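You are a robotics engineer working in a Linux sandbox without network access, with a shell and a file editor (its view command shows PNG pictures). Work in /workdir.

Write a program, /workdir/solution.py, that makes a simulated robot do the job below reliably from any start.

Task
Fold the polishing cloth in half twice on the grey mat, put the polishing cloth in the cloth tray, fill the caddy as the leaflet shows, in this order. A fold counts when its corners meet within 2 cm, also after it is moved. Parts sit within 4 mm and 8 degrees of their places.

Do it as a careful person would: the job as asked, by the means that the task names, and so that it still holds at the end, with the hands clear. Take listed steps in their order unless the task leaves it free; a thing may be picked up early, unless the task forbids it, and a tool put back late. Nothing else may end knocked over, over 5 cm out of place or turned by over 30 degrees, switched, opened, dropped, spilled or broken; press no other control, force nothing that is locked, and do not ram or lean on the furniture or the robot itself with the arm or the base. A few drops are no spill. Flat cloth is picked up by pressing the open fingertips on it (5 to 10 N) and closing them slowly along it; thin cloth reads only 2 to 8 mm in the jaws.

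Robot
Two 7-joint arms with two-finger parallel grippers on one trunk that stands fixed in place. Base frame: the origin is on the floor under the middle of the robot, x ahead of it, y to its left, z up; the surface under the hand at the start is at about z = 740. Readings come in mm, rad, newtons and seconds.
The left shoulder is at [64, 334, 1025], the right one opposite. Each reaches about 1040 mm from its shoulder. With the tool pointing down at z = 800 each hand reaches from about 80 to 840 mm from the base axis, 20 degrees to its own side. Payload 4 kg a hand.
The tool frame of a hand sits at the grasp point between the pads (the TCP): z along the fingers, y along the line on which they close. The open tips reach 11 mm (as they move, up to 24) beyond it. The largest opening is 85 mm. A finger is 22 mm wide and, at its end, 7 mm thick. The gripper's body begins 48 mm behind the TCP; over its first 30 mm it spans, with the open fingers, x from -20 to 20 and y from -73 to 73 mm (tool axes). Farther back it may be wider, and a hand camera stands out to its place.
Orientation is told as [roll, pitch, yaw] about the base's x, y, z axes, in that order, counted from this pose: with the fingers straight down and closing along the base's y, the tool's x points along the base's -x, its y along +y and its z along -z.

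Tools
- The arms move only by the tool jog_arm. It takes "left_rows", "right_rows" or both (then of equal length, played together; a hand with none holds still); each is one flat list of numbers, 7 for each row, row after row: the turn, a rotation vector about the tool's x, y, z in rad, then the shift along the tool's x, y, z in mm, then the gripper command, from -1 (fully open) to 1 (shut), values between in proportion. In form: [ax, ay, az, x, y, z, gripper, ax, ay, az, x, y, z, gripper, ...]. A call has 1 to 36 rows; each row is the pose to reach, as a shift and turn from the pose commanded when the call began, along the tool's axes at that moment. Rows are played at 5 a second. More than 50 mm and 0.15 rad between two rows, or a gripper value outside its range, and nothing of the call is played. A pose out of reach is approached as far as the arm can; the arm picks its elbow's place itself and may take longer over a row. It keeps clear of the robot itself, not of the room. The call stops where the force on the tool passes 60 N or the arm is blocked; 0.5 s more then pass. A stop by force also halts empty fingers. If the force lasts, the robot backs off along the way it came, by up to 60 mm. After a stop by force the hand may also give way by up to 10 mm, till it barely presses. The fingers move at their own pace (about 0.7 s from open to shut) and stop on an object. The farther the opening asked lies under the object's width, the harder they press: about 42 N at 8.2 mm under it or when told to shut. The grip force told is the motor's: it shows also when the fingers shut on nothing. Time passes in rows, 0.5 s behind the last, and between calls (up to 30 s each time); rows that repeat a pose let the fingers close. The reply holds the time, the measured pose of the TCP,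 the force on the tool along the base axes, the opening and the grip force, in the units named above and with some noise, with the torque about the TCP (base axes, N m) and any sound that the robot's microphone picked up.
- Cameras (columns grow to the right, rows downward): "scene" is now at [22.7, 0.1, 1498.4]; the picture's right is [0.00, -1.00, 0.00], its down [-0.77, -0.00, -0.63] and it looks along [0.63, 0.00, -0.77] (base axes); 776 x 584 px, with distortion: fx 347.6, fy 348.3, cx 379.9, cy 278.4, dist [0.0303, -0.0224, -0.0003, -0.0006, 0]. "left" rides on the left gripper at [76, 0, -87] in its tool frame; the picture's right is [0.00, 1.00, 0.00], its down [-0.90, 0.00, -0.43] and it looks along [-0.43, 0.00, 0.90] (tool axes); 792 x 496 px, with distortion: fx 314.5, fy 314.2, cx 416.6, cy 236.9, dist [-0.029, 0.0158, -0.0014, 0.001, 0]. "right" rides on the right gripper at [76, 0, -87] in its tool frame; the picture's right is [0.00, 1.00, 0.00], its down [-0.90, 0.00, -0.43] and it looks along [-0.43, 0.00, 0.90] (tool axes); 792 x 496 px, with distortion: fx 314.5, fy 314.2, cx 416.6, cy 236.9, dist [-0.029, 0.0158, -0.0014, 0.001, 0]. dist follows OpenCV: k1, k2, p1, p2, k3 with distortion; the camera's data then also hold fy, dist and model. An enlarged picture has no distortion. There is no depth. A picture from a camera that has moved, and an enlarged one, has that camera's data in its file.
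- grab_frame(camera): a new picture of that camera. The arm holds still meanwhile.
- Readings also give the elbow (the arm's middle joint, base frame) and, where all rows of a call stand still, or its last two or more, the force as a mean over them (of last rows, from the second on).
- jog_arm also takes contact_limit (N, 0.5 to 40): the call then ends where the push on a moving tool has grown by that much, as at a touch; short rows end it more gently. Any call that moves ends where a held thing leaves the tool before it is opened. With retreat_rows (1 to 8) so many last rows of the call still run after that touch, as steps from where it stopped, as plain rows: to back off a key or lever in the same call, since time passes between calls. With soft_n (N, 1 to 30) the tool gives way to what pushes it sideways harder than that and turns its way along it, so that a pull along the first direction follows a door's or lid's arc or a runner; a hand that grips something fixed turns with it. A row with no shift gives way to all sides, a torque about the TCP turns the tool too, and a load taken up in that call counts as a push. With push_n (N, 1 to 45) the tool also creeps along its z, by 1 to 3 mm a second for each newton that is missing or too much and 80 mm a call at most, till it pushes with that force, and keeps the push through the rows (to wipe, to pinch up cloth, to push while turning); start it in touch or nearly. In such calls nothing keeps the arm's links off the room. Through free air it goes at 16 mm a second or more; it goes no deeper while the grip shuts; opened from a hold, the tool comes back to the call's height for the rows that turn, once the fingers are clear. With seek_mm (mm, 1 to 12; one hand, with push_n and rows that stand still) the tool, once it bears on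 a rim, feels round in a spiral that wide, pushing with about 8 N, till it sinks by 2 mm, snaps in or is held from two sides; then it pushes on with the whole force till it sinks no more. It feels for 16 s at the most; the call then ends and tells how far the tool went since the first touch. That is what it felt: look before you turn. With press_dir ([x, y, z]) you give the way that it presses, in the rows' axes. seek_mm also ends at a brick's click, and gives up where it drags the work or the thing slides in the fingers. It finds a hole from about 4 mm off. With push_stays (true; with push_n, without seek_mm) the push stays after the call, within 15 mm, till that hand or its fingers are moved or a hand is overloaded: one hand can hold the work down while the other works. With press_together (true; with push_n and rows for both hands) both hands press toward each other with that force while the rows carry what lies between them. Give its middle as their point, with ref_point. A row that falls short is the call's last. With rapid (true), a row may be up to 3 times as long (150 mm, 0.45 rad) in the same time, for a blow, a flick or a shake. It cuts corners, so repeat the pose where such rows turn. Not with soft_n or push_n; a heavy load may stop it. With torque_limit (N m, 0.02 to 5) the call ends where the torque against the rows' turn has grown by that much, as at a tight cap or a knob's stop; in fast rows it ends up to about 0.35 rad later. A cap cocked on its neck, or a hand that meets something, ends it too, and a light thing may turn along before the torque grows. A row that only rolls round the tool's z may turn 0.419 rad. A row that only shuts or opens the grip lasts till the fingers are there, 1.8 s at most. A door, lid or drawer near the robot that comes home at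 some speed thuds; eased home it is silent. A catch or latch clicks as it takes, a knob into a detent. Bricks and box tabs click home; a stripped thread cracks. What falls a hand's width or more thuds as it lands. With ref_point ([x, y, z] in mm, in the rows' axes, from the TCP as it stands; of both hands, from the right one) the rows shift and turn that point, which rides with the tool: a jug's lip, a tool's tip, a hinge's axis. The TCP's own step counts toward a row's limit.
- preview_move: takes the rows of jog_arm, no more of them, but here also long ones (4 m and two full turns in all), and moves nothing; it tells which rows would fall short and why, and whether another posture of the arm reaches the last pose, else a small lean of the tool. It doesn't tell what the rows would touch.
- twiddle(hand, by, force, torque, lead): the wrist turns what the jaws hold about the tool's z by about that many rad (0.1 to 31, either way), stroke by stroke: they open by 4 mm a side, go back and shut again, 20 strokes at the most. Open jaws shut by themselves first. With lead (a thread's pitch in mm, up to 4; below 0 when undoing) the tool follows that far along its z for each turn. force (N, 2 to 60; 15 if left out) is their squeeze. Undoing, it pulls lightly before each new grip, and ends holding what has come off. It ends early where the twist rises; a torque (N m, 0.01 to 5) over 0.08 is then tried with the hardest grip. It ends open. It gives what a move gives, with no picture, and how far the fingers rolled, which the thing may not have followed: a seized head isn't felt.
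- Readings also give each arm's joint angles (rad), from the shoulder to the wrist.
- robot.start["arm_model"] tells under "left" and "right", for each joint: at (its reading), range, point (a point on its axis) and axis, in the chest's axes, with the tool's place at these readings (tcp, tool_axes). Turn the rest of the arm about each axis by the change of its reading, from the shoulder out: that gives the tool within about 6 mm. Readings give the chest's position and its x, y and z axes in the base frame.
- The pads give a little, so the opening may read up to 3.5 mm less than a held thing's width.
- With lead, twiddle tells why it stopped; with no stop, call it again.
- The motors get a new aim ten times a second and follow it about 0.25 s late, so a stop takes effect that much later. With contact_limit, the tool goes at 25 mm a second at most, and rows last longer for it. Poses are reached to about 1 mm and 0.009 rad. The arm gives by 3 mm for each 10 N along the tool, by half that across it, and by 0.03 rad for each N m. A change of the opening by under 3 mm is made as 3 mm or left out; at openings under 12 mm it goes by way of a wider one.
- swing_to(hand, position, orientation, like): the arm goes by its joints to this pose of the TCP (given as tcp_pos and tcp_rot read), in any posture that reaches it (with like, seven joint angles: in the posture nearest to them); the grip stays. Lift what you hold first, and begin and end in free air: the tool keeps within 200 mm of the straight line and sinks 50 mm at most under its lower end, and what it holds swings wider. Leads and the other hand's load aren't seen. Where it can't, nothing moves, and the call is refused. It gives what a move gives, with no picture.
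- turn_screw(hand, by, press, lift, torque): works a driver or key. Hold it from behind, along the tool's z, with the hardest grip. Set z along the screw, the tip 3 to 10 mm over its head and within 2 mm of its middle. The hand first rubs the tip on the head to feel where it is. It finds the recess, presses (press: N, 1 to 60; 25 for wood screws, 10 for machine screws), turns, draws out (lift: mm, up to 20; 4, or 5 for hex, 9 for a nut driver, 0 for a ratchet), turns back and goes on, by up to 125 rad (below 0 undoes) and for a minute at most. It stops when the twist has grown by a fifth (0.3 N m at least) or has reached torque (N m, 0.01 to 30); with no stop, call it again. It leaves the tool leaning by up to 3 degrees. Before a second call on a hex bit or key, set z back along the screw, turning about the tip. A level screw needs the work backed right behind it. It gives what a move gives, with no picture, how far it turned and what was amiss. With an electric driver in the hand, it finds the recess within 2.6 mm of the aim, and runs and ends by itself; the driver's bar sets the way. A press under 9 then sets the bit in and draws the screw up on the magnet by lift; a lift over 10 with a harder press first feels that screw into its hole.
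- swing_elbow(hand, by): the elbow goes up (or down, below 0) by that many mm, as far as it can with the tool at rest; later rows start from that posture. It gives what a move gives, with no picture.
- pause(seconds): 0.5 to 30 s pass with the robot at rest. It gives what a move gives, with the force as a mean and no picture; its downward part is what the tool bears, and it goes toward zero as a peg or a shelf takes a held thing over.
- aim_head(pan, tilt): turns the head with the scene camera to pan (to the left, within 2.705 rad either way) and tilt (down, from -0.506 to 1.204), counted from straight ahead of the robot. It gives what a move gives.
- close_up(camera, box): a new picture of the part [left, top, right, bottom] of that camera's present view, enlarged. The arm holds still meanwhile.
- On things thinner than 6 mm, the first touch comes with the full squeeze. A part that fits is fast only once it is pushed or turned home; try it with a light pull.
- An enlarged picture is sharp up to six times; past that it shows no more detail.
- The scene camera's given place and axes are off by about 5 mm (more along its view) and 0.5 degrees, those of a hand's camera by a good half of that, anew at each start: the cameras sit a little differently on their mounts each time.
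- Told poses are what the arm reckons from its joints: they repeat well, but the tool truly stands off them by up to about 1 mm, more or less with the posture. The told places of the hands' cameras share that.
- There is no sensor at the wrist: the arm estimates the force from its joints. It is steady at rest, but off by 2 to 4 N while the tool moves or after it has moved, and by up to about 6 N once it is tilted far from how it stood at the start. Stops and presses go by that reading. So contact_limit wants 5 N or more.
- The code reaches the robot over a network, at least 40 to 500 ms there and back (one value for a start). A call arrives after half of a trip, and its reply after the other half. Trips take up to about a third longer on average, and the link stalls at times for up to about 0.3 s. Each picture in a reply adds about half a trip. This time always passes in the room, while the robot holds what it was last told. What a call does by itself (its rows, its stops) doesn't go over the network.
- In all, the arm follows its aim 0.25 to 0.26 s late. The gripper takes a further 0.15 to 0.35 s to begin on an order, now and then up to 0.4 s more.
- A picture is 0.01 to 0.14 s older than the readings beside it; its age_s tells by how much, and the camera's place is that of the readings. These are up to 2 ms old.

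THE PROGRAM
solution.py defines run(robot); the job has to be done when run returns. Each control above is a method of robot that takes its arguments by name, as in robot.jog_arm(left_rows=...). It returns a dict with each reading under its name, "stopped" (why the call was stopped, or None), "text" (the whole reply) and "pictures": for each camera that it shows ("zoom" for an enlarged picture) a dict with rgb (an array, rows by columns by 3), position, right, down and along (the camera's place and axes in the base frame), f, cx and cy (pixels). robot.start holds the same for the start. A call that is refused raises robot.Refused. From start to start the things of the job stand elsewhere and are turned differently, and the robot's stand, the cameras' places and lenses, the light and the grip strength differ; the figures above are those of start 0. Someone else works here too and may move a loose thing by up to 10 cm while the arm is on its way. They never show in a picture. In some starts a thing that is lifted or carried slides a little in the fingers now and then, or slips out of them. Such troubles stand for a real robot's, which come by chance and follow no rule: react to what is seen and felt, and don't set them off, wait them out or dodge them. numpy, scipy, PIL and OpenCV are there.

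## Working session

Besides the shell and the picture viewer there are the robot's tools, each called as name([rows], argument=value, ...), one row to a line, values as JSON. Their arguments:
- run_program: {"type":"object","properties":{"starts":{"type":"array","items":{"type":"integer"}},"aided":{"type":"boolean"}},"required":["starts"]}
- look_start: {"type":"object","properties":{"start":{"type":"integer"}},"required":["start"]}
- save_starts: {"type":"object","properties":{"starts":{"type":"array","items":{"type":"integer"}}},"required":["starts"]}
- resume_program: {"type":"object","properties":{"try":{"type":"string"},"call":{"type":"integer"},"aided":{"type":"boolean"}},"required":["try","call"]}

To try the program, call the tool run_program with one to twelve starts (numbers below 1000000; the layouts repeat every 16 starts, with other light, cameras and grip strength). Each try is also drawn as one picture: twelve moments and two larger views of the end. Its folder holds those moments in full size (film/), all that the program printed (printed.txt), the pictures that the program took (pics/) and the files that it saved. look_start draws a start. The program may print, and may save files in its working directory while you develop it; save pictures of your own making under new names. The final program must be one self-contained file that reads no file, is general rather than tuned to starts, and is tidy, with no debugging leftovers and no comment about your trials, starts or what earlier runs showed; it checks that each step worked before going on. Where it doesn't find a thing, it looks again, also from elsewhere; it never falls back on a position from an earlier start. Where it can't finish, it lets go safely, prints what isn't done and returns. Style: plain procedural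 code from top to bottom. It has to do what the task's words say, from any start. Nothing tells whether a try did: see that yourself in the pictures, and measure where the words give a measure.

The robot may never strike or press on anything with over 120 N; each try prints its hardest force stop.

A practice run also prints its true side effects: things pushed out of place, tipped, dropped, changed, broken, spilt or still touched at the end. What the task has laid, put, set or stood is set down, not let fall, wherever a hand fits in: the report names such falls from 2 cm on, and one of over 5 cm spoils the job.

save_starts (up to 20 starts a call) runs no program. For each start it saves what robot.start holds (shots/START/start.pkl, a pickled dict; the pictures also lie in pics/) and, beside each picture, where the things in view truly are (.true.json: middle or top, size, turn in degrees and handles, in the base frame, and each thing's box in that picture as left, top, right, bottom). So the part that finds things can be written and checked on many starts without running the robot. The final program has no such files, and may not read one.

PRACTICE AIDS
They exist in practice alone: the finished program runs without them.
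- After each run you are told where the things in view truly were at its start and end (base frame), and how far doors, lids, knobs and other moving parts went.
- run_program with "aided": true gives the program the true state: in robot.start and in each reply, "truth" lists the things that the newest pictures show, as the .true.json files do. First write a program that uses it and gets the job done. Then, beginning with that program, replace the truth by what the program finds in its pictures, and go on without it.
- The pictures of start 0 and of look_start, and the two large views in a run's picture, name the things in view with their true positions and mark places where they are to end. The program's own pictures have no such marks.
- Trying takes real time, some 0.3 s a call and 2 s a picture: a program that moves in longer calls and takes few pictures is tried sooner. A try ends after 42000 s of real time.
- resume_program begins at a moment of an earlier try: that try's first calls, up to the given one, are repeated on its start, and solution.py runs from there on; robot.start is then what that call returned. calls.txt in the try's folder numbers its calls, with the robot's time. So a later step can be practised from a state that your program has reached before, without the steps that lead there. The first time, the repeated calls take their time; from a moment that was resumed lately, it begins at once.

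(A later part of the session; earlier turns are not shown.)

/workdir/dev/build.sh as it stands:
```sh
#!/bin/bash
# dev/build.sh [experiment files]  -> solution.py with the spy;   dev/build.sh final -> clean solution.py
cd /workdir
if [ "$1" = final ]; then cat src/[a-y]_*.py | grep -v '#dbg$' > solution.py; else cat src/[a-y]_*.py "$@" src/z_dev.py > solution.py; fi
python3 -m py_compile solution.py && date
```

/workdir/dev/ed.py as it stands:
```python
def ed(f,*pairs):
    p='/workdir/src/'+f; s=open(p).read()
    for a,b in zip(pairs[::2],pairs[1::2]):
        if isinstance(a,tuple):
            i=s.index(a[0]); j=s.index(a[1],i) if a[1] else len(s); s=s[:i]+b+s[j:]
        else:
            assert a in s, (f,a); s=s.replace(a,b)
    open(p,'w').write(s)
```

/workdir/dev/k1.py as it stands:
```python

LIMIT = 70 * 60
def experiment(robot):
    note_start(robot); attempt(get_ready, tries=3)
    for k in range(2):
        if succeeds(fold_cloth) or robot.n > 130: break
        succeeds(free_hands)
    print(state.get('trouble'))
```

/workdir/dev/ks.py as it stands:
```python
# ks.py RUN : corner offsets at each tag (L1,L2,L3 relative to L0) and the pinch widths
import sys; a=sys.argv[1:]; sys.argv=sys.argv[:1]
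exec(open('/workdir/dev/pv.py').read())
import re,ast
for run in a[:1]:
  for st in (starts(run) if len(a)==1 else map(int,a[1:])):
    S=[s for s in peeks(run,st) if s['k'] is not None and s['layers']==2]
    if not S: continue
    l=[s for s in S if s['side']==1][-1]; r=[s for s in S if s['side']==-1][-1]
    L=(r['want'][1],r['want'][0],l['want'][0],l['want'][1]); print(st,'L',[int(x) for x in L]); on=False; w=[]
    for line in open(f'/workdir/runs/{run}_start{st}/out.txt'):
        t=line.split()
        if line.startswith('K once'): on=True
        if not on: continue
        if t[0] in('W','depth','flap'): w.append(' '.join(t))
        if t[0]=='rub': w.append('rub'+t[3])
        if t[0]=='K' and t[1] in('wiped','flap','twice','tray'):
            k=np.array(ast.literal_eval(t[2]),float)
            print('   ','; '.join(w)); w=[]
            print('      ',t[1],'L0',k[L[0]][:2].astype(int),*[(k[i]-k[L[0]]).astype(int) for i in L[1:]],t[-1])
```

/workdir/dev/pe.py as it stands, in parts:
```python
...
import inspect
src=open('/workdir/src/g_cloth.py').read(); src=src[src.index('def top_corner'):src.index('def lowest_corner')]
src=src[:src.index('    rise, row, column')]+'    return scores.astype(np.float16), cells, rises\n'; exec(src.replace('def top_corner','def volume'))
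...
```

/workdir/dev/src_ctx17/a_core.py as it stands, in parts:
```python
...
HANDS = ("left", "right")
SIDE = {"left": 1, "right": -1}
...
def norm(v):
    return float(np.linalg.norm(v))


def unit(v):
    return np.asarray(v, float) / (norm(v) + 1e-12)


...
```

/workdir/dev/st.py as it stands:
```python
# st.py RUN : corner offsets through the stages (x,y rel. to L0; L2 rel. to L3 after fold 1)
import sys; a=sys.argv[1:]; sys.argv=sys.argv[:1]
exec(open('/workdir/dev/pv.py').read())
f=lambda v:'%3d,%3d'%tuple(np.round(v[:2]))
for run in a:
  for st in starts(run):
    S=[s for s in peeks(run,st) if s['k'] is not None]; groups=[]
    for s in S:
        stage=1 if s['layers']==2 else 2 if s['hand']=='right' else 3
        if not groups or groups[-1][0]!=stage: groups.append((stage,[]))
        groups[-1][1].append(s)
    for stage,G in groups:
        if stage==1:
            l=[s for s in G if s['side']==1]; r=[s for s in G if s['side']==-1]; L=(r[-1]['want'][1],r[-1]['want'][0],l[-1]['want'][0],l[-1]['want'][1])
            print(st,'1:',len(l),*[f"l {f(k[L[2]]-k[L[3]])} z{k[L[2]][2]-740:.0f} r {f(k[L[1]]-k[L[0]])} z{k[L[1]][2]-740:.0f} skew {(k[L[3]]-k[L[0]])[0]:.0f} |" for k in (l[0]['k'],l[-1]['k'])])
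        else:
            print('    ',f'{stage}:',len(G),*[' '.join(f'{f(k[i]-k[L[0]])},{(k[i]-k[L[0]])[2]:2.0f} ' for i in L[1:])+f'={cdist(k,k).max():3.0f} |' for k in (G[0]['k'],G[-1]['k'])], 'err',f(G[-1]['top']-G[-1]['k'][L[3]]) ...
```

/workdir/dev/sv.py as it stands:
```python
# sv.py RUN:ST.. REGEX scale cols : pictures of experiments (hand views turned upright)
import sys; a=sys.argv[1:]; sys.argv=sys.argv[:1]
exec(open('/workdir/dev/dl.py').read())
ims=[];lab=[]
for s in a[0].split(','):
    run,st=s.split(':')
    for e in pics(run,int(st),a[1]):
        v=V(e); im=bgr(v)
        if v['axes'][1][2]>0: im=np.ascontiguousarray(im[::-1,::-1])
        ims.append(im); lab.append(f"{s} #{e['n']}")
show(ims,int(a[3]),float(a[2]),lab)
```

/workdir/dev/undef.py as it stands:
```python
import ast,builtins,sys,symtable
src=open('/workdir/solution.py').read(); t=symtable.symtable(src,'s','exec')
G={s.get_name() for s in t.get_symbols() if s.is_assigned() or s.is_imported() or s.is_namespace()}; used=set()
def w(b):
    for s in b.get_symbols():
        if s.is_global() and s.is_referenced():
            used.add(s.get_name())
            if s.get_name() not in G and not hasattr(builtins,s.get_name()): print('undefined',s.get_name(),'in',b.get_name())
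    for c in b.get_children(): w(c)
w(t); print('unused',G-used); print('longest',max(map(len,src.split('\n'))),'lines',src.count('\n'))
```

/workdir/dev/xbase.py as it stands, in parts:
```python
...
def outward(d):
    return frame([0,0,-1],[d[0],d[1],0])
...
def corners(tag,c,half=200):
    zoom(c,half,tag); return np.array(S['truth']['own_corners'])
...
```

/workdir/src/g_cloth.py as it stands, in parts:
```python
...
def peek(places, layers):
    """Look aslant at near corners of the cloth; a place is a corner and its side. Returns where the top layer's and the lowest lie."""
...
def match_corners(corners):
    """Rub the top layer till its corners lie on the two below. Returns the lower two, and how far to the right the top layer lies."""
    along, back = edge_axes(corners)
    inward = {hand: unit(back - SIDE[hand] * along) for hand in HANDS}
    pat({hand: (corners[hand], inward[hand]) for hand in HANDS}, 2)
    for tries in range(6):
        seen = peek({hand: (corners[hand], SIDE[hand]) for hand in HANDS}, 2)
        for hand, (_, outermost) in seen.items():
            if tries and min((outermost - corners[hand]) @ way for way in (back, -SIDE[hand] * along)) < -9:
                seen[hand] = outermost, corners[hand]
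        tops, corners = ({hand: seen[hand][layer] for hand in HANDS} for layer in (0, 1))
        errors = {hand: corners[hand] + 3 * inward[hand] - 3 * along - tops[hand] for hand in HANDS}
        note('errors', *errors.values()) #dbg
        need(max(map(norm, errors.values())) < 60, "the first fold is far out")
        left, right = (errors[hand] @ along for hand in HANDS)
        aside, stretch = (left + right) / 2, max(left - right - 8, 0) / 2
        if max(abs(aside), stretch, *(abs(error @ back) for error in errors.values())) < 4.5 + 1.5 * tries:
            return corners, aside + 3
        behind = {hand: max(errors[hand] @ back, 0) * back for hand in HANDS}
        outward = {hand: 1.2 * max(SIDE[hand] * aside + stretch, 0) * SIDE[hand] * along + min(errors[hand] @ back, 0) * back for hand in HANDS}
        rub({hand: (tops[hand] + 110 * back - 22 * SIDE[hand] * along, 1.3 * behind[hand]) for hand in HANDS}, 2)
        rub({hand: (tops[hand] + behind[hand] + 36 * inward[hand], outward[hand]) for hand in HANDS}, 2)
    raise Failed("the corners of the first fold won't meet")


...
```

```bash
cd /workdir; grep -E '^K ' runs/066_start1390/out.txt; grep -E '^(P |rub|errors|moved|K flat|W )' runs/064_start1398/out.txt | tail -32 | cut -c1-150; python3 dev/pv.py 064 all "s['st']==1398 and s['hand']=='right'"
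```

```text
K left [[7,146,3],[16,-162,7],[14,-156,2],[4,154,1]] 34.00 316.30
K down [[28,-93,45],[14,-159,7],[14,-156,2],[25,-100,11]] 47.00 77.50
K flap [[18,-164,7],[14,-159,7],[14,-156,1],[41,-91,9]] 23.00 76.60
K wiped [[18,-164,7],[14,-159,7],[14,-156,1],[41,-91,9]] 23.00 76.60
K flap [[17,-164,6],[13,-160,6],[14,-156,1],[10,-163,17]] 22.00 17.90
K flat [[261,162,59],[260,-112,67],[-12,-150,13],[-26,152,1]] 67.00 417.10
moved left [1,-1,0] 32
moved right [1,-1,0] 32
P l 2 [-15,151,7] [-27,153] err [1.62,-0.22,-1] [-2.13,1.03] mem [-1.63,-3.97] rel [[8,-1,7],[0,-304,8],[6,-307,4],[0,0,0]] [0, 3] 307
P r 2 [-22,-155,7] [-9,-152] err [2.62,-3.22,-2] [10,3] mem [10,3] rel [[2,306,3],[-6,3,4],[0,0,0],[-6,307,-4]] [1, 2] 307
errors [-9,-3,0] [16,2,0]
rub right [86,-126,0] [21,1,-0]
rub left [12,127,0] [-9,-1,0]
P l 2 [-28,149,7] [-27,154] err [-0.88,3.78,-3] [-1.13,1.53] mem [-1.13,1.03] rel [[-1,-7,9],[20,-312,10],[7,-306,6],[0,0,0]] [0, 3] 313
P r 2 [-6,-160,7] [-21,-156] err [0.37,-0.22,-4] [-1.63,-2.47] mem [10,2] rel [[-8,299,3],[13,-6,4],[0,0,0],[-7,306,-6]] [1, 2] 313
errors [3.17,-0.24,0] [14,4,0]
rub left [83,134,0] [4.09,0.25,-0] right [88,-128,0] [19,1,-0]
P l 2 [-22,142,7] [-28,153] err [2.37,0.28,-3] [-1.63,1.03] mem [-1.13,1.53] rel [[2,-10,9],[39,-317,10],[7,-305,8],[0,0,0]] [0, 3] 320
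P r 2 [14,-166,7] [-20,-155] err [1.12,-0.72,-4] [-1.13,-1.97] mem [10,1] rel [[-5,295,1],[32,-12,2],[0,0,0],[-7,305,-8]] [1, 2] 320
errors [-3.58,5.76,0] [14,2,0]
rub right [88,-126,0] [18,1,-0]
rub left [5,119,0] [-3.48,4.24,0]
P l 2 [-23,137,7] [-28,154] err [1.62,-1.22,-3] [-1.63,1.53] mem [-1.63,1.03] rel [[1,-14,9],[54,-320,10],[8,-306,9],[0,0,0]] [0, 3] 325
P r 2 [28,-169,7] [-20,-155] err [0.37,-0.97,-4] [-1.63,-1.47] mem [9,2] rel [[-7,292,0],[46,-14,1],[0,0,0],[-8,306,-9]] [1, 2] 325
errors [-2,12,0] [13,3,0]
rub right [89,-127,0] [17,1,-0]
rub left [4,113,0] [-2,9,0]
P l 2 [-20,140,7] [-27,159] err [2.87,1.28,-3] [-2.63,1.03] mem [-3.63,-4.47] rel [[1,-19,9],[57,-323,10],[6,-312,9],[0,0,0]] [0, 3] 328
P r 2 [32,-162,7] [-19,-155] err [-0.88,3.03,-4] [-0.63,-1.47] mem [9,2] rel [[-5,293,0],[51,-11,1],[0,0,0],[-6,312,-9]] [1, 2] 328
errors [-4,14,0] [12,3,0]
rub right [90,-127,0] [16,1,-0]
rub left [7,117,0] [-4,12,0]
P l 2 [-27,143,7] [-28,164] err [0.37,-0.22,0] [-2.13,1.03] mem [-0.63,-3.97] rel [[-1,-20,6],[64,-324,9],[6,-312,9],[0,0,0]] [0, 3] 330
P r 2 [38,-158,7] [-21,-150] err [0.37,2.53,-3] [-1.13,-0.97] mem [11,-3] rel [[-7,292,-3],[58,-12,0],[0,0,0],[-6,312,-9]] [1, 2] 330
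errors [1,16,0] [15,-3,0]
rub right [87,-121,0] [19,1,-0]
rub left [2,119,0] [-1,15,0]
```

View /workdir/view/a.png

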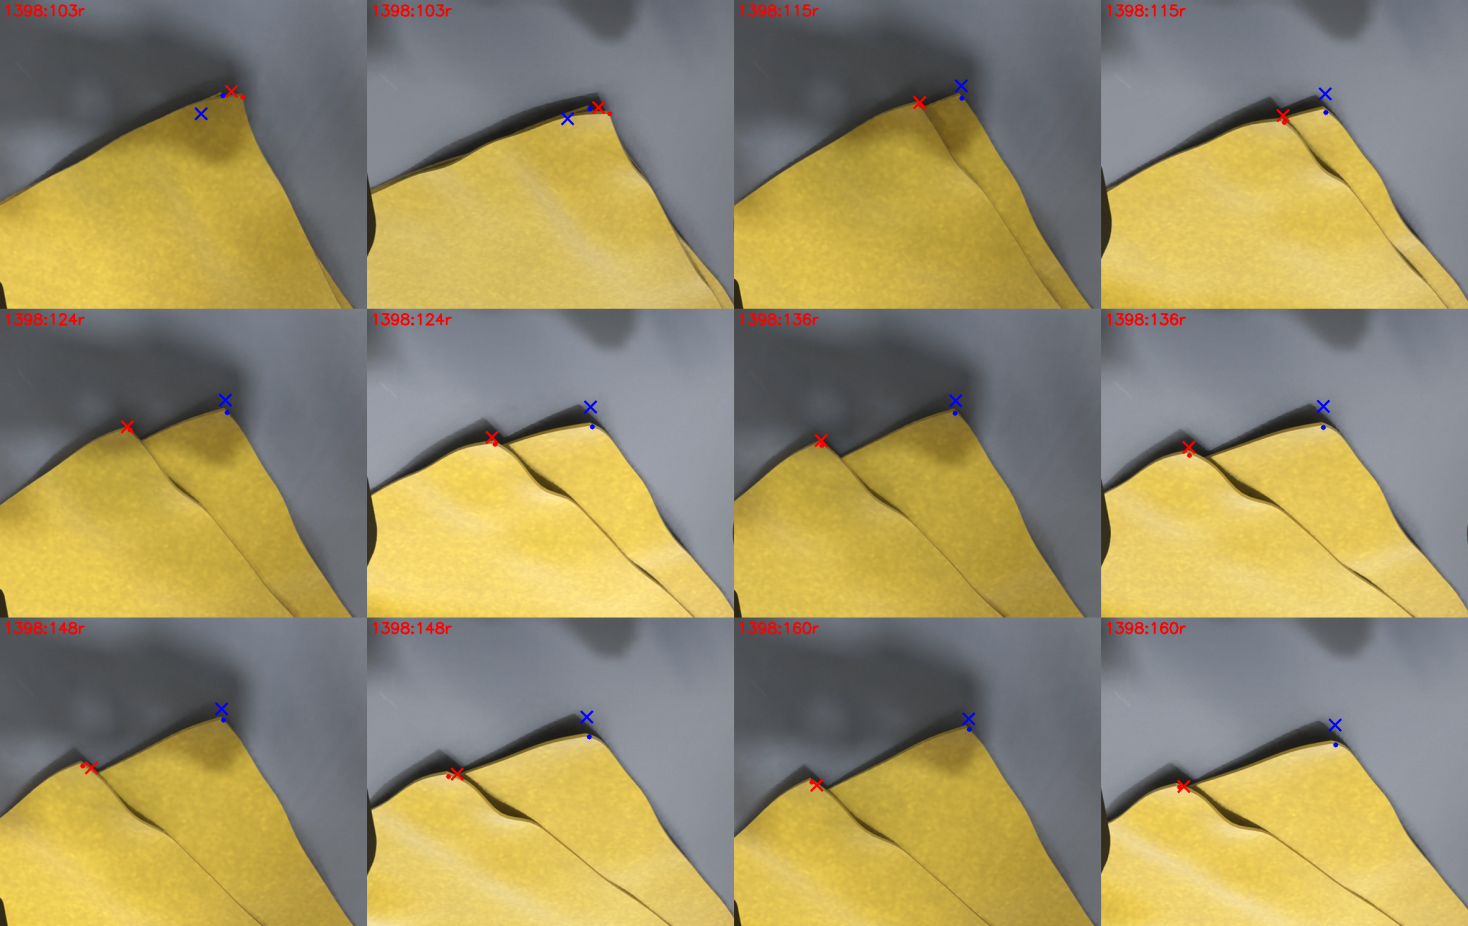

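```bash
cd /workdir; cat > /tmp/e2.py <<'EOF'
exec(open('/workdir/dev/ed.py').read())
ed('g_cloth.py',
'''            if tries and min((outermost - corners[hand]) @ way for way in (back, -SIDE[hand] * along)) < -9:
''','''            if norm(outward[hand]) > 8 and (outermost - corners[hand]) @ unit(outward[hand]) > 9:
''',
'''    for tries in range(6):
        seen = peek({hand: (corners[hand], SIDE[hand]) for hand in HANDS}, 2)''','''    outward = dict.fromkeys(HANDS, np.zeros(3))
    for tries in range(6):
        seen = peek({hand: (corners[hand], SIDE[hand]) for hand in HANDS}, 2)''')
EOF
python3 /tmp/e2.py; grep -E '^behind' runs/066_start1390/out.txt; python3 dev/sv.py 066:1390 'left_behind|^fold_again|stray' 0.62 2
```

```text
behind 0.00 [[-39,22,12],[-50,-242,-31],[-50,-239,-36],[-46,-2,-11]]
```

View /workdir/view/a.png

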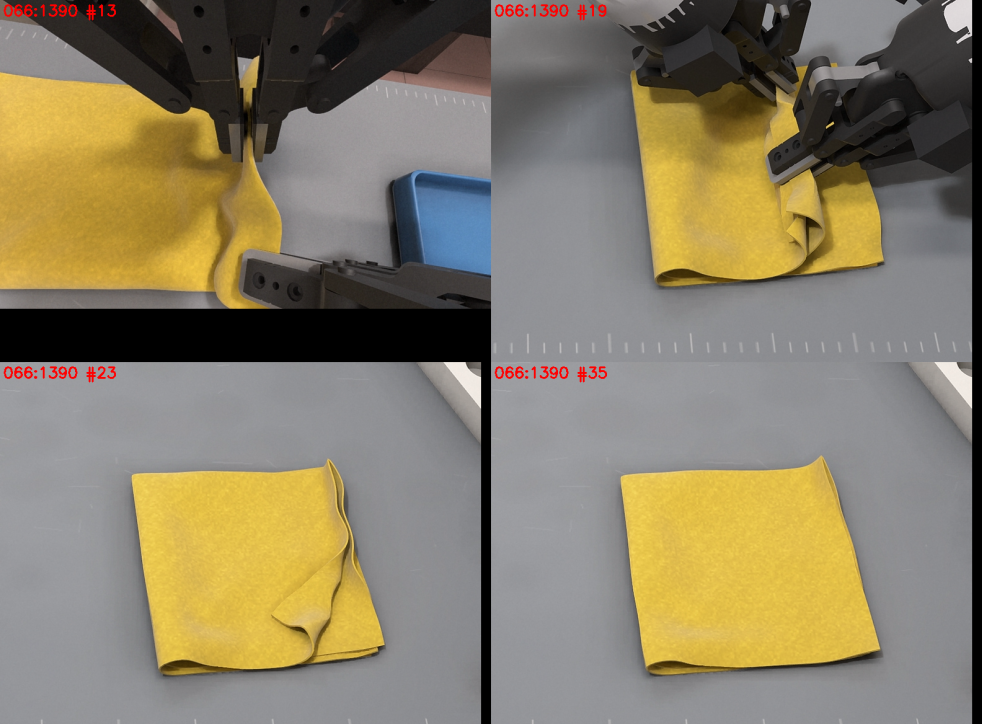

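```bash
cd /workdir
dev/build.sh dev/k1.py; python3 dev/undef.py; cp -r src dev/src_067
```

```text
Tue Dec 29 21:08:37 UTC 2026
unused {'snap', 'LOG', 'run', 'experiment', 'LIMIT', 'variant', 'sys'}
longest 260 lines 2012
```

run_program(starts=[1408,1410,1412,1413,1414,1415,1416,1417,1419,1420,1421,1423], aided=true)

```text
start 1408: the program ran to its end; ended at 610 s after 253 calls; force stops 0; side effects: cl cloth is still touched; picture: runs/067_start1408/film.png
truly, at the start (base frame, mm): polishing cloth middle [626.0, -17.0, 757.0], its own corners [[721.0, -24.0, 747.0], [672.0, -97.0, 741.0], [537.0, -4.0, 741.0], [664.0, 80.0, 741.0]], 26% lying open; grey mat top [748.0, -35.0, 740.0], turned -90.0 degrees; tray top [618.0, 300.0, 744.0], turned -90.0 degrees; four-hole caddy middle [623.0, -223.0, 754.0], turned 147.0 degrees; cleaner bottle middle [902.0, -445.0, 796.0], turned 73.0 degrees; dust blower middle [618.0, -462.0, 804.0], turned 132.0 degrees; swab tube middle [542.0, -399.0, 782.0], turned 159.0 degrees; lens brush middle [465.0, -322.0, 748.0], turned 77.0 degrees; cloth tray middle [618.0, 300.0, 751.0], turned -90.0 degrees
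truly, at the end (base frame, mm): polishing cloth middle [557.0, -96.0, 749.0], its own corners [[483.0, -170.0, 746.0], [486.0, -165.0, 741.0], [492.0, -139.0, 756.0], [516.0, -142.0, 744.0]], 25% lying open; grey mat top [748.0, -35.0, 740.0], turned -90.0 degrees; tray top [618.0, 300.0, 744.0], turned -90.0 degrees; four-hole caddy middle [661.0, -263.0, 754.0], turned 147.0 degrees; cleaner bottle middle [902.0, -445.0, 796.0], turned 73.0 degrees; dust blower middle [618.0, -462.0, 804.0], turned 132.0 degrees; swab tube middle [542.0, -399.0, 782.0], turned 159.0 degrees; lens brush middle [465.0, -322.0, 748.0], turned 77.0 degrees; caddy leaflet middle [927.0, -130.0, 873.0], turned -87.0 degrees; cloth tray middle [618.0, 300.0, 751.0], turned -90.0 degrees
^^^^^^^^^^^^^^
  File "solution.py", line 1703, in iron
    need(move({"right": stroke[:2]}) and move({"right": stroke[2:]}, step=10), "a hand was stopped as it stroked the cloth")
         ~~~~^^^^^^^^^^^^^^^^^^^^^^^
  File "solution.py", line 182, in move
    state["now"] = now = state["robot"].jog_arm(**lists, **options)
                         ~~~~~~~~~~~~~~~~~~~~~~^^^^^^^^^^^^^^^^^^^^
  File "solution.py", line 1970, in call
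    if time.time() - s.t0 > globals().get('LIMIT', 1e9): raise TimeoutError
                                                         ^^^^^^^^^^^^^^^^^^
TimeoutError

start 1410: the program ran to its end; ended at 391 s after 204 calls; force stops 0; side effects: cl cloth is still touched; picture: runs/067_start1410/film.png
truly, at the start (base frame, mm): polishing cloth middle [443.0, 14.0, 758.0], its own corners [[539.0, 14.0, 746.0], [496.0, -63.0, 741.0], [356.0, 20.0, 741.0], [477.0, 101.0, 745.0]], 26% lying open; grey mat top [648.0, -35.0, 740.0], turned -90.0 degrees; tray top [518.0, 300.0, 744.0], turned -90.0 degrees; four-hole caddy middle [623.0, -372.0, 754.0], turned -38.0 degrees; cleaner bottle middle [471.0, -281.0, 796.0], turned 3.0 degrees; dust blower middle [493.0, -416.0, 804.0], turned 100.0 degrees; swab tube middle [567.0, -108.0, 782.0], turned -90.0 degrees; lens brush middle [423.0, -219.0, 748.0], turned 91.0 degrees; caddy leaflet middle [827.0, -75.0, 873.0], turned -89.0 degrees; cloth tray middle [518.0, 300.0, 751.0], turned -90.0 degrees
truly, at the end (base frame, mm): polishing cloth middle [463.0, -78.0, 768.0], its own corners [[413.0, -19.0, 846.0], [368.0, -169.0, 752.0], [364.0, -184.0, 741.0], [420.0, -14.0, 838.0]], 32% lying open; grey mat top [648.0, -35.0, 740.0], turned -90.0 degrees; tray top [518.0, 300.0, 744.0], turned -90.0 degrees; four-hole caddy middle [623.0, -372.0, 754.0], turned -38.0 degrees; cleaner bottle middle [507.0, -314.0, 796.0], turned 3.0 degrees; dust blower middle [493.0, -416.0, 804.0], turned 100.0 degrees; swab tube middle [347.0, -295.0, 782.0], turned -89.0 degrees; lens brush middle [403.0, -254.0, 748.0], turned 0.0 degrees; caddy leaflet middle [827.0, -75.0, 873.0], turned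 -89.0 degrees; cloth tray middle [518.0, 300.0, 751.0], turned -90.0 degrees
the right elbow would come too near the wall

start 1412: the program ran to its end; ended at 428 s after 188 calls; force stops 0; side effects: none; picture: runs/067_start1412/film.png
truly, at the start (base frame, mm): polishing cloth middle [616.0, -192.0, 761.0], its own corners [[698.0, -164.0, 752.0], [664.0, -240.0, 741.0], [502.0, -212.0, 741.0], [618.0, -86.0, 741.0]], 24% lying open; grey mat top [798.0, -135.0, 740.0], turned -90.0 degrees; tray top [668.0, 200.0, 744.0], turned -90.0 degrees; four-hole caddy middle [624.0, -450.0, 754.0], turned 1.0 degrees; cleaner bottle middle [797.0, -432.0, 796.0], turned -145.0 degrees; dust blower middle [705.0, -439.0, 804.0], turned -94.0 degrees; swab tube middle [510.0, -555.0, 782.0], turned -35.0 degrees; lens brush middle [530.0, -341.0, 748.0], turned 62.0 degrees
truly, at the end (base frame, mm): polishing cloth middle [663.0, 209.0, 748.0], its own corners [[589.0, 133.0, 751.0], [587.0, 141.0, 751.0], [586.0, 136.0, 745.0], [587.0, 146.0, 766.0]], 25% lying open; grey mat top [798.0, -135.0, 740.0], turned -90.0 degrees; tray top [668.0, 200.0, 744.0], turned -90.0 degrees; four-hole caddy middle [624.0, -450.0, 754.0], turned 1.0 degrees; cleaner bottle middle [797.0, -432.0, 796.0], turned -145.0 degrees; dust blower middle [705.0, -439.0, 804.0], turned -94.0 degrees; swab tube middle [510.0, -555.0, 782.0], turned -35.0 degrees; lens brush middle [513.0, -416.0, 748.0], turned 90.0 degrees; cloth tray middle [668.0, 200.0, 751.0], turned -90.0 degrees; scrap tray middle [738.0, 430.0, 754.0], turned -90.0 degrees; new thumb stick middle [695.0, 612.0, 766.0], turned -90.0 degrees; game controller middle [674.0, 635.0,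 751.0], turned -90.0 degrees; controller faceplate middle [698.0, 635.0, 761.0], turned -90.0 degrees; new thumb stick middle [695.0, 658.0, 766.0], turned -90.0 degrees
spread 23.3
None

start 1413: the program ran to its end; ended at 436 s after 209 calls; force stops 0; side effects: none; picture: runs/067_start1413/film.png
truly, at the start (base frame, mm): polishing cloth middle [625.0, -4.0, 758.0], its own corners [[704.0, 17.0, 750.0], [672.0, -60.0, 741.0], [512.0, -16.0, 741.0], [623.0, 120.0, 741.0]], 24% lying open; grey mat top [748.0, -35.0, 740.0], turned -90.0 degrees; tray top [618.0, 300.0, 744.0], turned -90.0 degrees; four-hole caddy middle [684.0, -239.0, 754.0], turned -132.0 degrees; cleaner bottle middle [594.0, -427.0, 796.0], turned -114.0 degrees; dust blower middle [781.0, -407.0, 804.0], turned -48.0 degrees; swab tube middle [467.0, -383.0, 782.0], turned 51.0 degrees; lens brush middle [528.0, -268.0, 748.0], turned 121.0 degrees; cloth tray middle [618.0, 300.0, 751.0], turned -90.0 degrees
truly, at the end (base frame, mm): polishing cloth middle [613.0, 303.0, 748.0], its own corners [[538.0, 233.0, 751.0], [541.0, 224.0, 752.0], [536.0, 231.0, 745.0], [541.0, 234.0, 757.0]], 26% lying open; grey mat top [748.0, -35.0, 740.0], turned -90.0 degrees; tray top [618.0, 300.0, 744.0], turned -90.0 degrees; four-hole caddy middle [686.0, -308.0, 754.0], turned -132.0 degrees; cleaner bottle middle [594.0, -427.0, 796.0], turned -114.0 degrees; dust blower middle [781.0, -407.0, 804.0], turned -48.0 degrees; swab tube middle [467.0, -383.0, 782.0], turned 51.0 degrees; lens brush middle [480.0, -255.0, 748.0], turned 0.0 degrees; cloth tray middle [618.0, 300.0, 751.0], turned -90.0 degrees; scrap tray middle [688.0, 530.0, 754.0], turned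 -90.0 degrees; game controller middle [624.0, 735.0, 751.0], turned -90.0 degrees; controller faceplate middle [648.0, 735.0, 761.0], turned -90.0 degrees
spread 13.3
None

start 1414: the program ran to its end; ended at 284 s after 149 calls; force stops 0; side effects: cl cloth is still touched; picture: runs/067_start1414/film.png
truly, at the start (base frame, mm): polishing cloth middle [527.0, -50.0, 759.0], its own corners [[617.0, -13.0, 744.0], [589.0, -94.0, 741.0], [423.0, -75.0, 741.0], [511.0, 58.0, 742.0]], 27% lying open; grey mat top [648.0, -35.0, 740.0], turned -90.0 degrees; tray top [518.0, 300.0, 744.0], turned -90.0 degrees; four-hole caddy middle [543.0, -305.0, 754.0], turned -98.0 degrees; cleaner bottle middle [731.0, -424.0, 796.0], turned 19.0 degrees; dust blower middle [376.0, -82.0, 804.0], turned -70.0 degrees; swab tube middle [631.0, -100.0, 782.0], turned -140.0 degrees; lens brush middle [364.0, -304.0, 748.0], turned 113.0 degrees; cloth tray middle [518.0, 300.0, 751.0], turned -90.0 degrees
truly, at the end (base frame, mm): polishing cloth middle [454.0, -58.0, 768.0], its own corners [[376.0, -177.0, 751.0], [372.0, -178.0, 742.0], [385.0, -20.0, 834.0], [402.0, -13.0, 843.0]], 31% lying open; grey mat top [648.0, -35.0, 740.0], turned -90.0 degrees; tray top [518.0, 300.0, 744.0], turned -90.0 degrees; four-hole caddy middle [543.0, -305.0, 754.0], turned -98.0 degrees; cleaner bottle middle [731.0, -424.0, 796.0], turned 19.0 degrees; dust blower middle [462.0, -414.0, 804.0], turned -131.0 degrees; swab tube middle [683.0, -375.0, 782.0], turned -140.0 degrees; lens brush middle [364.0, -304.0, 748.0], turned 113.0 degrees; cloth tray middle [518.0, 300.0, 751.0], turned -90.0 degrees; caddy leaflet middle [838.0, -124.0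, 873.0], turned -102.0 degrees
the right elbow would come too near the wall

start 1415: the program ran to its end; ended at 407 s after 205 calls; force stops 0; side effects: none; picture: runs/067_start1415/film.png
truly, at the start (base frame, mm): polishing cloth middle [526.0, 1.0, 758.0], its own corners [[611.0, 1.0, 743.0], [557.0, -70.0, 742.0], [436.0, 12.0, 741.0], [528.0, 118.0, 741.0]], 24% lying open; grey mat top [648.0, -35.0, 740.0], turned -90.0 degrees; tray top [518.0, 300.0, 744.0], turned -90.0 degrees; four-hole caddy middle [581.0, -228.0, 754.0], turned 171.0 degrees; cleaner bottle middle [330.0, -181.0, 796.0], turned -71.0 degrees; dust blower middle [566.0, -425.0, 804.0], turned -157.0 degrees; swab tube middle [428.0, -218.0, 782.0], turned -147.0 degrees; lens brush middle [401.0, -381.0, 748.0], turned 116.0 degrees; cloth tray middle [518.0, 300.0, 751.0], turned -90.0 degrees
truly, at the end (base frame, mm): polishing cloth middle [515.0, 307.0, 748.0], its own corners [[442.0, 231.0, 752.0], [443.0, 235.0, 750.0], [440.0, 231.0, 745.0], [442.0, 234.0, 755.0]], 26% lying open; grey mat top [648.0, -35.0, 740.0], turned -90.0 degrees; tray top [518.0, 300.0, 744.0], turned -90.0 degrees; four-hole caddy middle [634.0, -212.0, 754.0], turned 174.0 degrees; cleaner bottle middle [466.0, -313.0, 796.0], turned -71.0 degrees; dust blower middle [566.0, -425.0, 804.0], turned -157.0 degrees; swab tube middle [544.0, -334.0, 782.0], turned -152.0 degrees; lens brush middle [401.0, -381.0, 748.0], turned 116.0 degrees; cloth tray middle [518.0, 300.0, 751.0], turned -90.0 degrees; scrap tray middle [588.0, 530.0, 754.0], turned -90.0 degrees; controller faceplate middle [548.0, 735.0, 761.0], turned -90.0 degrees; game controller middle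 [524.0, 735.0, 751.0], turned -90.0 degrees
spread 10.6
the hand met something on its way to the caddy

start 1416: the program ran to its end; ended at 394 s after 187 calls; force stops 0; side effects: none; picture: runs/067_start1416/film.png
truly, at the start (base frame, mm): polishing cloth middle [412.0, -35.0, 760.0], its own corners [[500.0, -40.0, 747.0], [452.0, -116.0, 741.0], [325.0, -32.0, 741.0], [425.0, 73.0, 741.0]], 24% lying open; grey mat top [598.0, -85.0, 740.0], turned -90.0 degrees; tray top [468.0, 250.0, 744.0], turned -90.0 degrees; four-hole caddy middle [412.0, -268.0, 754.0], turned 171.0 degrees; cleaner bottle middle [476.0, -525.0, 796.0], turned -143.0 degrees; dust blower middle [633.0, -353.0, 804.0], turned -52.0 degrees; swab tube middle [603.0, -209.0, 782.0], turned 22.0 degrees; lens brush middle [318.0, -409.0, 748.0], turned 84.0 degrees; caddy leaflet middle [789.0, -287.0, 873.0], turned -89.0 degrees; cloth tray middle [468.0, 250.0, 751.0], turned -90.0 degrees
truly, at the end (base frame, mm): polishing cloth middle [466.0, 252.0, 749.0], its own corners [[398.0, 171.0, 755.0], [398.0, 175.0, 751.0], [395.0, 179.0, 745.0], [395.0, 173.0, 761.0]], 25% lying open; grey mat top [598.0, -85.0, 740.0], turned -90.0 degrees; tray top [468.0, 250.0, 744.0], turned -90.0 degrees; four-hole caddy middle [414.0, -378.0, 754.0], turned 171.0 degrees; cleaner bottle middle [476.0, -525.0, 796.0], turned -143.0 degrees; dust blower middle [614.0, -362.0, 804.0], turned -52.0 degrees; swab tube middle [516.0, -382.0, 782.0], turned 23.0 degrees; lens brush middle [318.0, -409.0, 748.0], turned 84.0 degrees; cloth tray middle [468.0, 250.0, 751.0], turned -90.0 degrees; scrap tray middle [538.0, 480.0, 754.0], turned -90.0 degrees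; controller faceplate middle [498.0, 685.0, 761.0], turned -90.0 degrees; game controller middle [474.0, 685.0, 751.0], turned -90.0 degrees; new thumb stick middle [495.0, 708.0, 766.0], turned -90.0 degrees; caddy leaflet middle [789.0, -287.0, 873.0], turned -89.0 degrees
spread 17.1
None

start 1417: the program ran to its end; ended at 374 s after 206 calls; force stops 0; side effects: none; picture: runs/067_start1417/film.png
truly, at the start (base frame, mm): polishing cloth middle [455.0, 22.0, 759.0], its own corners [[541.0, 63.0, 747.0], [518.0, -21.0, 741.0], [366.0, -10.0, 741.0], [432.0, 128.0, 745.0]], 27% lying open; grey mat top [648.0, -35.0, 740.0], turned -90.0 degrees; tray top [518.0, 300.0, 744.0], turned -90.0 degrees; four-hole caddy middle [509.0, -289.0, 754.0], turned 20.0 degrees; cleaner bottle middle [670.0, -252.0, 796.0], turned 63.0 degrees; dust blower middle [672.0, -358.0, 804.0], turned -29.0 degrees; swab tube middle [361.0, -166.0, 782.0], turned 105.0 degrees; lens brush middle [385.0, -339.0, 748.0], turned 96.0 degrees; cloth tray middle [518.0, 300.0, 751.0], turned -90.0 degrees
truly, at the end (base frame, mm): polishing cloth middle [517.0, 309.0, 749.0], its own corners [[452.0, 230.0, 769.0], [451.0, 239.0, 754.0], [444.0, 237.0, 747.0], [448.0, 242.0, 766.0]], 25% lying open; grey mat top [648.0, -35.0, 740.0], turned -90.0 degrees; tray top [518.0, 300.0, 744.0], turned -90.0 degrees; four-hole caddy middle [507.0, -347.0, 754.0], turned 20.0 degrees; cleaner bottle middle [606.0, -313.0, 796.0], turned 63.0 degrees; dust blower middle [672.0, -358.0, 804.0], turned -29.0 degrees; swab tube middle [425.0, -314.0, 782.0], turned 105.0 degrees; lens brush middle [385.0, -339.0, 748.0], turned 96.0 degrees; cloth tray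 middle [518.0, 300.0, 751.0], turned -90.0 degrees; scrap tray middle [588.0, 530.0, 754.0], turned -90.0 degrees; controller faceplate middle [548.0, 735.0, 761.0], turned -90.0 degrees; game controller middle [524.0, 735.0, 751.0], turned -90.0 degrees
spread 24.4
the hand met something on its way to the caddy

start 1419: the program ran to its end; ended at 295 s after 157 calls; force stops 0; side effects: none; picture: runs/067_start1419/film.png
truly, at the start (base frame, mm): polishing cloth middle [580.0, -143.0, 759.0], its own corners [[667.0, -138.0, 748.0], [622.0, -206.0, 741.0], [493.0, -136.0, 741.0], [590.0, -27.0, 741.0]], 23% lying open; grey mat top [748.0, -85.0, 740.0], turned -90.0 degrees; tray top [618.0, 250.0, 744.0], turned -90.0 degrees; four-hole caddy middle [676.0, -361.0, 754.0], turned 83.0 degrees; cleaner bottle middle [447.0, -476.0, 796.0], turned 16.0 degrees; dust blower middle [660.0, -467.0, 804.0], turned 33.0 degrees; swab tube middle [569.0, -499.0, 782.0], turned -175.0 degrees; lens brush middle [504.0, -390.0, 748.0], turned 84.0 degrees
truly, at the end (base frame, mm): polishing cloth middle [615.0, 241.0, 748.0], its own corners [[551.0, 158.0, 756.0], [558.0, 169.0, 747.0], [550.0, 162.0, 745.0], [545.0, 163.0, 760.0]], 26% lying open; grey mat top [748.0, -85.0, 740.0], turned -90.0 degrees; tray top [618.0, 250.0, 744.0], turned -90.0 degrees; four-hole caddy middle [676.0, -361.0, 754.0], turned 83.0 degrees; cleaner bottle middle [447.0, -476.0, 796.0], turned 16.0 degrees; dust blower middle [660.0, -467.0, 804.0], turned 33.0 degrees; swab tube middle [569.0, -499.0, 782.0], turned -175.0 degrees; lens brush middle [504.0, -390.0, 748.0], turned 84.0 degrees; cloth tray middle [618.0, 250.0, 751.0], turned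 -90.0 degrees; scrap tray middle [688.0, 480.0, 754.0], turned -90.0 degrees; new thumb stick middle [645.0, 662.0, 766.0], turned -90.0 degrees; game controller middle [624.0, 685.0, 751.0], turned -90.0 degrees; controller faceplate middle [648.0, 685.0, 761.0], turned -90.0 degrees; new thumb stick middle [645.0, 708.0, 766.0], turned -90.0 degrees
spread 19.3
None

start 1420: the program ran to its end; ended at 394 s after 212 calls; force stops 0; side effects: none; picture: runs/067_start1420/film.png
truly, at the start (base frame, mm): polishing cloth middle [531.0, -3.0, 763.0], its own corners [[602.0, 21.0, 757.0], [569.0, -65.0, 741.0], [445.0, 12.0, 741.0], [533.0, 108.0, 743.0]], 22% lying open; grey mat top [748.0, -35.0, 740.0], turned -90.0 degrees; tray top [618.0, 300.0, 744.0], turned -90.0 degrees; four-hole caddy middle [708.0, -204.0, 754.0], turned 126.0 degrees; cleaner bottle middle [813.0, -341.0, 796.0], turned -93.0 degrees; dust blower middle [644.0, -396.0, 804.0], turned -154.0 degrees; swab tube middle [471.0, -452.0, 782.0], turned -99.0 degrees; lens brush middle [529.0, -400.0, 748.0], turned 104.0 degrees; cloth tray middle [618.0, 300.0, 751.0], turned -90.0 degrees
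truly, at the end (base frame, mm): polishing cloth middle [604.0, 309.0, 749.0], its own corners [[534.0, 247.0, 745.0], [516.0, 250.0, 757.0], [512.0, 247.0, 750.0], [532.0, 244.0, 746.0]], 27% lying open; grey mat top [748.0, -35.0, 740.0], turned -90.0 degrees; tray top [617.0, 300.0, 744.0], turned -90.0 degrees; four-hole caddy middle [708.0, -204.0, 754.0], turned 126.0 degrees; cleaner bottle middle [813.0, -341.0, 796.0], turned -93.0 degrees; dust blower middle [644.0, -396.0, 804.0], turned -154.0 degrees; swab tube middle [471.0, -452.0, 782.0], turned -99.0 degrees; lens brush middle [529.0, -400.0, 748.0], turned 104.0 degrees; cloth tray middle [617.0, 300.0, 751.0], turned -90.0 degrees; scrap tray middle [688.0, 530.0, 754.0], turned -90.0 degrees; new thumb stick middle [645.0, 712.0, 766.0], turned -90.0 degrees; game controller middle [624.0, 735.0, 751.0], turned -90.0 degrees; controller faceplate middle [648.0, 735.0, 761.0], turned -90.0 degrees
spread 22.6
None

start 1421: the program ran to its end; ended at 318 s after 157 calls; force stops 0; side effects: none; picture: runs/067_start1421/film.png
truly, at the start (base frame, mm): polishing cloth middle [519.0, -161.0, 759.0], its own corners [[606.0, -150.0, 752.0], [582.0, -222.0, 742.0], [439.0, -176.0, 741.0], [517.0, -57.0, 742.0]], 24% lying open; grey mat top [698.0, -135.0, 740.0], turned -90.0 degrees; tray top [568.0, 200.0, 744.0], turned -90.0 degrees; four-hole caddy middle [619.0, -433.0, 754.0], turned -78.0 degrees; cleaner bottle middle [652.0, -546.0, 796.0], turned 134.0 degrees; dust blower middle [486.0, -547.0, 804.0], turned -171.0 degrees; swab tube middle [551.0, -285.0, 782.0], turned -48.0 degrees; lens brush middle [405.0, -412.0, 748.0], turned 71.0 degrees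; cloth tray middle [568.0, 200.0, 751.0], turned -90.0 degrees
truly, at the end (base frame, mm): polishing cloth middle [559.0, 212.0, 748.0], its own corners [[484.0, 141.0, 752.0], [481.0, 147.0, 752.0], [482.0, 140.0, 745.0], [482.0, 148.0, 758.0]], 26% lying open; grey mat top [698.0, -135.0, 740.0], turned -90.0 degrees; tray top [568.0, 200.0, 744.0], turned -90.0 degrees; four-hole caddy middle [619.0, -433.0, 754.0], turned -78.0 degrees; cleaner bottle middle [652.0, -546.0, 796.0], turned 134.0 degrees; dust blower middle [486.0, -547.0, 804.0], turned -171.0 degrees; swab tube middle [471.0, -390.0, 782.0], turned -49.0 degrees; lens brush middle [405.0, -412.0, 748.0], turned 71.0 degrees; cloth tray middle [568.0, 200.0, 751.0], turned -90.0 degrees; scrap tray middle [638.0, 430.0, 754.0], turned -90.0 degrees; game controller middle [574.0, 635.0, 751.0], turned -90.0 degrees; controller faceplate middle [598.0, 635.0, 761.0], turned -90.0 degrees
spread 15.3
None

start 1423: the program ran to its end; ended at 487 s after 215 calls; force stops 0; side effects: none; picture: runs/067_start1423/film.png
truly, at the start (base frame, mm): polishing cloth middle [548.0, -62.0, 758.0], its own corners [[627.0, -19.0, 746.0], [628.0, -106.0, 741.0], [474.0, -89.0, 741.0], [516.0, 40.0, 743.0]], 24% lying open; grey mat top [698.0, -35.0, 740.0], turned -90.0 degrees; tray top [568.0, 300.0, 744.0], turned -90.0 degrees; four-hole caddy middle [602.0, -316.0, 754.0], turned -89.0 degrees; cleaner bottle middle [510.0, -247.0, 796.0], turned -87.0 degrees; dust blower middle [711.0, -158.0, 804.0], turned -52.0 degrees; swab tube middle [657.0, -406.0, 782.0], turned 143.0 degrees; lens brush middle [438.0, -262.0, 748.0], turned 96.0 degrees; cloth tray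 middle [568.0, 300.0, 751.0], turned -90.0 degrees; caddy leaflet middle [880.0, -70.0, 873.0], turned -93.0 degrees
truly, at the end (base frame, mm): polishing cloth middle [557.0, 319.0, 750.0], its own corners [[480.0, 267.0, 752.0], [477.0, 254.0, 753.0], [474.0, 250.0, 745.0], [483.0, 249.0, 762.0]], 24% lying open; grey mat top [698.0, -35.0, 740.0], turned -90.0 degrees; tray top [568.0, 300.0, 744.0], turned -90.0 degrees; four-hole caddy middle [602.0, -316.0, 754.0], turned -89.0 degrees; cleaner bottle middle [394.0, -374.0, 796.0], turned -86.0 degrees; dust blower middle [552.0, -433.0, 804.0], turned -97.0 degrees; swab tube middle [657.0, -406.0, 782.0], turned 143.0 degrees; lens brush middle [429.0, -253.0, 748.0], turned 0.0 degrees; cloth tray middle [568.0, 300.0, 751.0], turned -90.0 degrees; scrap tray middle [638.0, 530.0, 754.0], turned -90.0 degrees; game controller middle [574.0, 735.0, 751.0], turned -90.0 degrees
spread 20.8
None
```

```bash
cd /workdir; sed -i "s/in('wiped','flap','twice','tray')/in('down','flap','twice','tray')/; s/if t\[0\] in('W','depth','flap')/if t[0] in('W','flap','pin','FAILED')/" dev/ks.py; python3 dev/ks.py 067 | cut -c1-150
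```

```text
1408 L [1, 0, 3, 2]
    W 2 6.80; W 2 9.60; W 2.40 3.60
       down L0 [  37 -147] [-2 -4  4] [28 45 43] [ 9 87 36] 97.10
    flap 1
       flap L0 [  37 -147] [-2 -4  6] [22 27  3] [-8 32 29] 43.90
    pin [-2.1, -2.6, 8.4]; flap 226
       flap L0 [  35 -144] [-2 -4  4] [22 33  3] [-12  56   9] 61.00Traceback (most recent call last):
  File "/workdir/dev/ks.py", line 15, in <module>
    if t[0] in('W','flap','pin','FAILED'): w.append(' '.join(t))
       ~^^^
IndexError: list index out of range
```

```bash
cd /workdir; python3 dev/st.py 067; python3 dev/cr.py 067
```

```text
1408 1: 4 l   7, 12 z21 r -43, 25 z1 skew -13 | l  11,-22 z24 r  -1, -7 z3 skew -21 |
1410 1: 4 l -13,-28 z2 r  11,-16 z11 skew 58 | l  -7, -3 z2 r   1,  9 z12 skew 70 |
1412 1: 3 l  -1,-10 z5 r   7,  4 z5 skew -10 | l  -1,-10 z5 r   3,  5 z4 skew -8 |
     2: 2   0,  3, 7    2, -8, 5    9,  3,35 = 36 |   0,  1, 5    2, -8, 3   -1, -6,22 = 23 | err   1,  3 mem   4,  6
     3: 1   1,  5, 6    3, -3, 6    1, 10,21 = 23 |   1,  5, 6    3, -3, 6    1, 10,21 = 23 | err   4,  1 mem   3,  1
1413 1: 2 l   3,-12 z4 r   4, -9 z8 skew -4 | l  -3, -5 z5 r   3, -6 z8 skew -4 |
     2: 4   2, -4, 7   -2, 11, 5    5, 10, 8 = 16 |   4,-10, 7   -2, -7, 7    0, -3,13 = 13 | err  -2,  1 mem   0,  0
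     3: 1   5, -7, 7    2,  2, 6    5,  3,12 = 13 |   5, -7, 7    2,  2, 6    5,  3,12 = 13 | err   0,  1 mem   5, -2
1414 1: 3 l  13,  7 z3 r  16,  2 z7 skew 15 | l   4,  2 z8 r   5,  1 z12 skew 15 |
1415 1: 2 l   2,-11 z6 r   9,  0 z5 skew -12 | l   1, -6 z5 r   4,  0 z6 skew -11 |
     2: 2  -1,  1, 4   -1, -5, 5    0,-14, 7 = 16 |  -1,  0, 4   -1, -6, 5   -1,-13, 6 = 14 | err   0,  1 mem   4,  2
     3: 1   3,  4, 5    2,  0, 7    2,  3,10 = 11 |   3,  4, 5    2,  0, 7    2,  3,10 = 11 | err   0,  1 mem   1,  2
1416 1: 2 l   0,-11 z6 r  11, -6 z5 skew 13 | l   0, -8 z7 r   6, -4 z6 skew 14 |
     2: 1   2, -3, 7    1, -4, 9   -3, -1,12 = 12 |   2, -3, 7    1, -4, 9   -3, -1,12 = 12 | err  -1, -2 mem   3, -1
     3: 1   3, -4, 6    3, -8,10    0, -6,16 = 17 |   3, -4, 6    3, -8,10    0, -6,16 = 17 | err   0,  2 mem   2,  1
1417 1: 3 l   5, -7 z3 r  10, -1 z4 skew -8 | l  -1,-10 z3 r   5, -1 z7 skew -5 |
     2: 2   6,  7, 2    3, -1,18    3, -4,24 = 25 |   6,  6, 2    1, -4,16   -2, -4,18 = 20 | err   1,  4 mem  -1, -1
     3: 1   7,  2, 7    8, -7,22    4,  5,19 = 24 |   7,  2, 7    8, -7,22    4,  5,19 = 24 | err   1,  4 mem   3,  1
1419 1: 2 l   3, -7 z3 r   8,  4 z7 skew -11 | l   3, -8 z3 r   6,  4 z6 skew -10 |
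     2: 2   6,  7, 2   -2, -2,14   -5, -2,19 = 22 |   7,  8, 2   -3, -2,11   -6, -3,16 = 22 | err   0,  3 mem   0, -1
     3: 2   8,  6, 6    5,  1,21    1, 13,22 = 26 |   8,  7, 2    1, -4,11   -5,  1,15 = 19 | err   1,  0 mem  -1, -1
1420 1: 4 l  10,-14 z3 r   4,-14 z1 skew 8 | l  -2,-10 z4 r   3, -5 z1 skew 6 |
     2: 2   0, -5, 0  -18,-18, 6   -1,-28,13 = 31 |   0, -6, 0  -20,-14, 5   -9,-13,13 = 25 | err   1, -1 mem   2, -5
     3: 2  -2, -2, 1  -22,  1, 6   -7, -1,13 = 23 |  -2, -3, 1  -22,  0, 5  -18,  3,12 = 23 | err   3, -4 mem -21,  0
1421 1: 2 l  -7,-12 z3 r   2,  2 z5 skew -8 | l   2, -5 z3 r   2,  4 z7 skew -8 |
     2: 1  -2,  7, 6    0,  0, 6    0, -4,14 = 15 |  -2,  7, 6    0,  0, 6    0, -4,14 = 15 | err   0,  3 mem   1, -2
     3: 1  -1,  7, 7    2,  1, 7    0,  8,13 = 15 |  -1,  7, 7    2,  1, 7    0,  8,13 = 15 | err   0, -1 mem   0,  4
1423 1: 3 l   5,-11 z3 r  14,  2 z7 skew -14 | l   4,-10 z3 r   2,  4 z9 skew -12 |
     2: 2   5,  3,11   16,-12, 3   31,-36,13 = 49 |   0,  2, 7    2, 19, 6    4, -4,14 = 24 | err   0,  4 mem   7,  1
     3: 1   3,  4, 8    6, 17, 7    9, -1,17 = 21 |   3,  4, 8    6, 17, 7    9, -1,17 = 21 | err  -1,  0 mem  -1,  1
067 1412 L2,L3 before 306 316 crease [146. 146. 143.] [142. 142. 140.] pred -14 -21 L2 [ 2. -8.  5.] L3 [ 9.  3. 35.]
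067 1413 L2,L3 before 305 310 crease [154. 154. 152.] [154. 154. 154.] pred 2 3 L2 [-2. 11.  5.] L3 [ 5. 10.  8.]
067 1415 L2,L3 before 309 315 crease [146. 146. 146.] [142. 141. 142.] pred -18 -27 L2 [-1. -5.  5.] L3 [  0. -14.   7.]
067 1416 L2,L3 before 307 315 crease [145. 146. 146.] [149. 150. 149.] pred -17 -9 L2 [ 1. -4.  9.] L3 [-3. -1. 12.]
067 1417 L2,L3 before 302 312 crease [150. 150. 148.] [150. 152. 150.] pred -3 0 L2 [ 3. -1. 18.] L3 [ 3. -4. 24.]
067 1419 L2,L3 before 306 314 crease [150. 149. 148.] [150. 152. 148.] pred -7 -4 L2 [-2. -2. 14.] L3 [-5. -2. 19.]
067 1420 L2,L3 before 303 313 crease [142. 142. 140.] [140. 142. 138.] pred -19 -21 L2 [-18. -18.   6.] L3 [ -1. -28.  13.]
067 1421 L2,L3 before 309 314 crease [152. 151. 150.] [154. 154. 152.] pred -7 -1 L2 [0. 0. 6.] L3 [ 0. -4. 14.]
067 1423 L2,L3 before 304 314 crease [142. 142. 141.] [126. 129. 134.] pred -21 -49 L2 [ 16. -12.   3.] L3 [ 31. -36.  13.]
```

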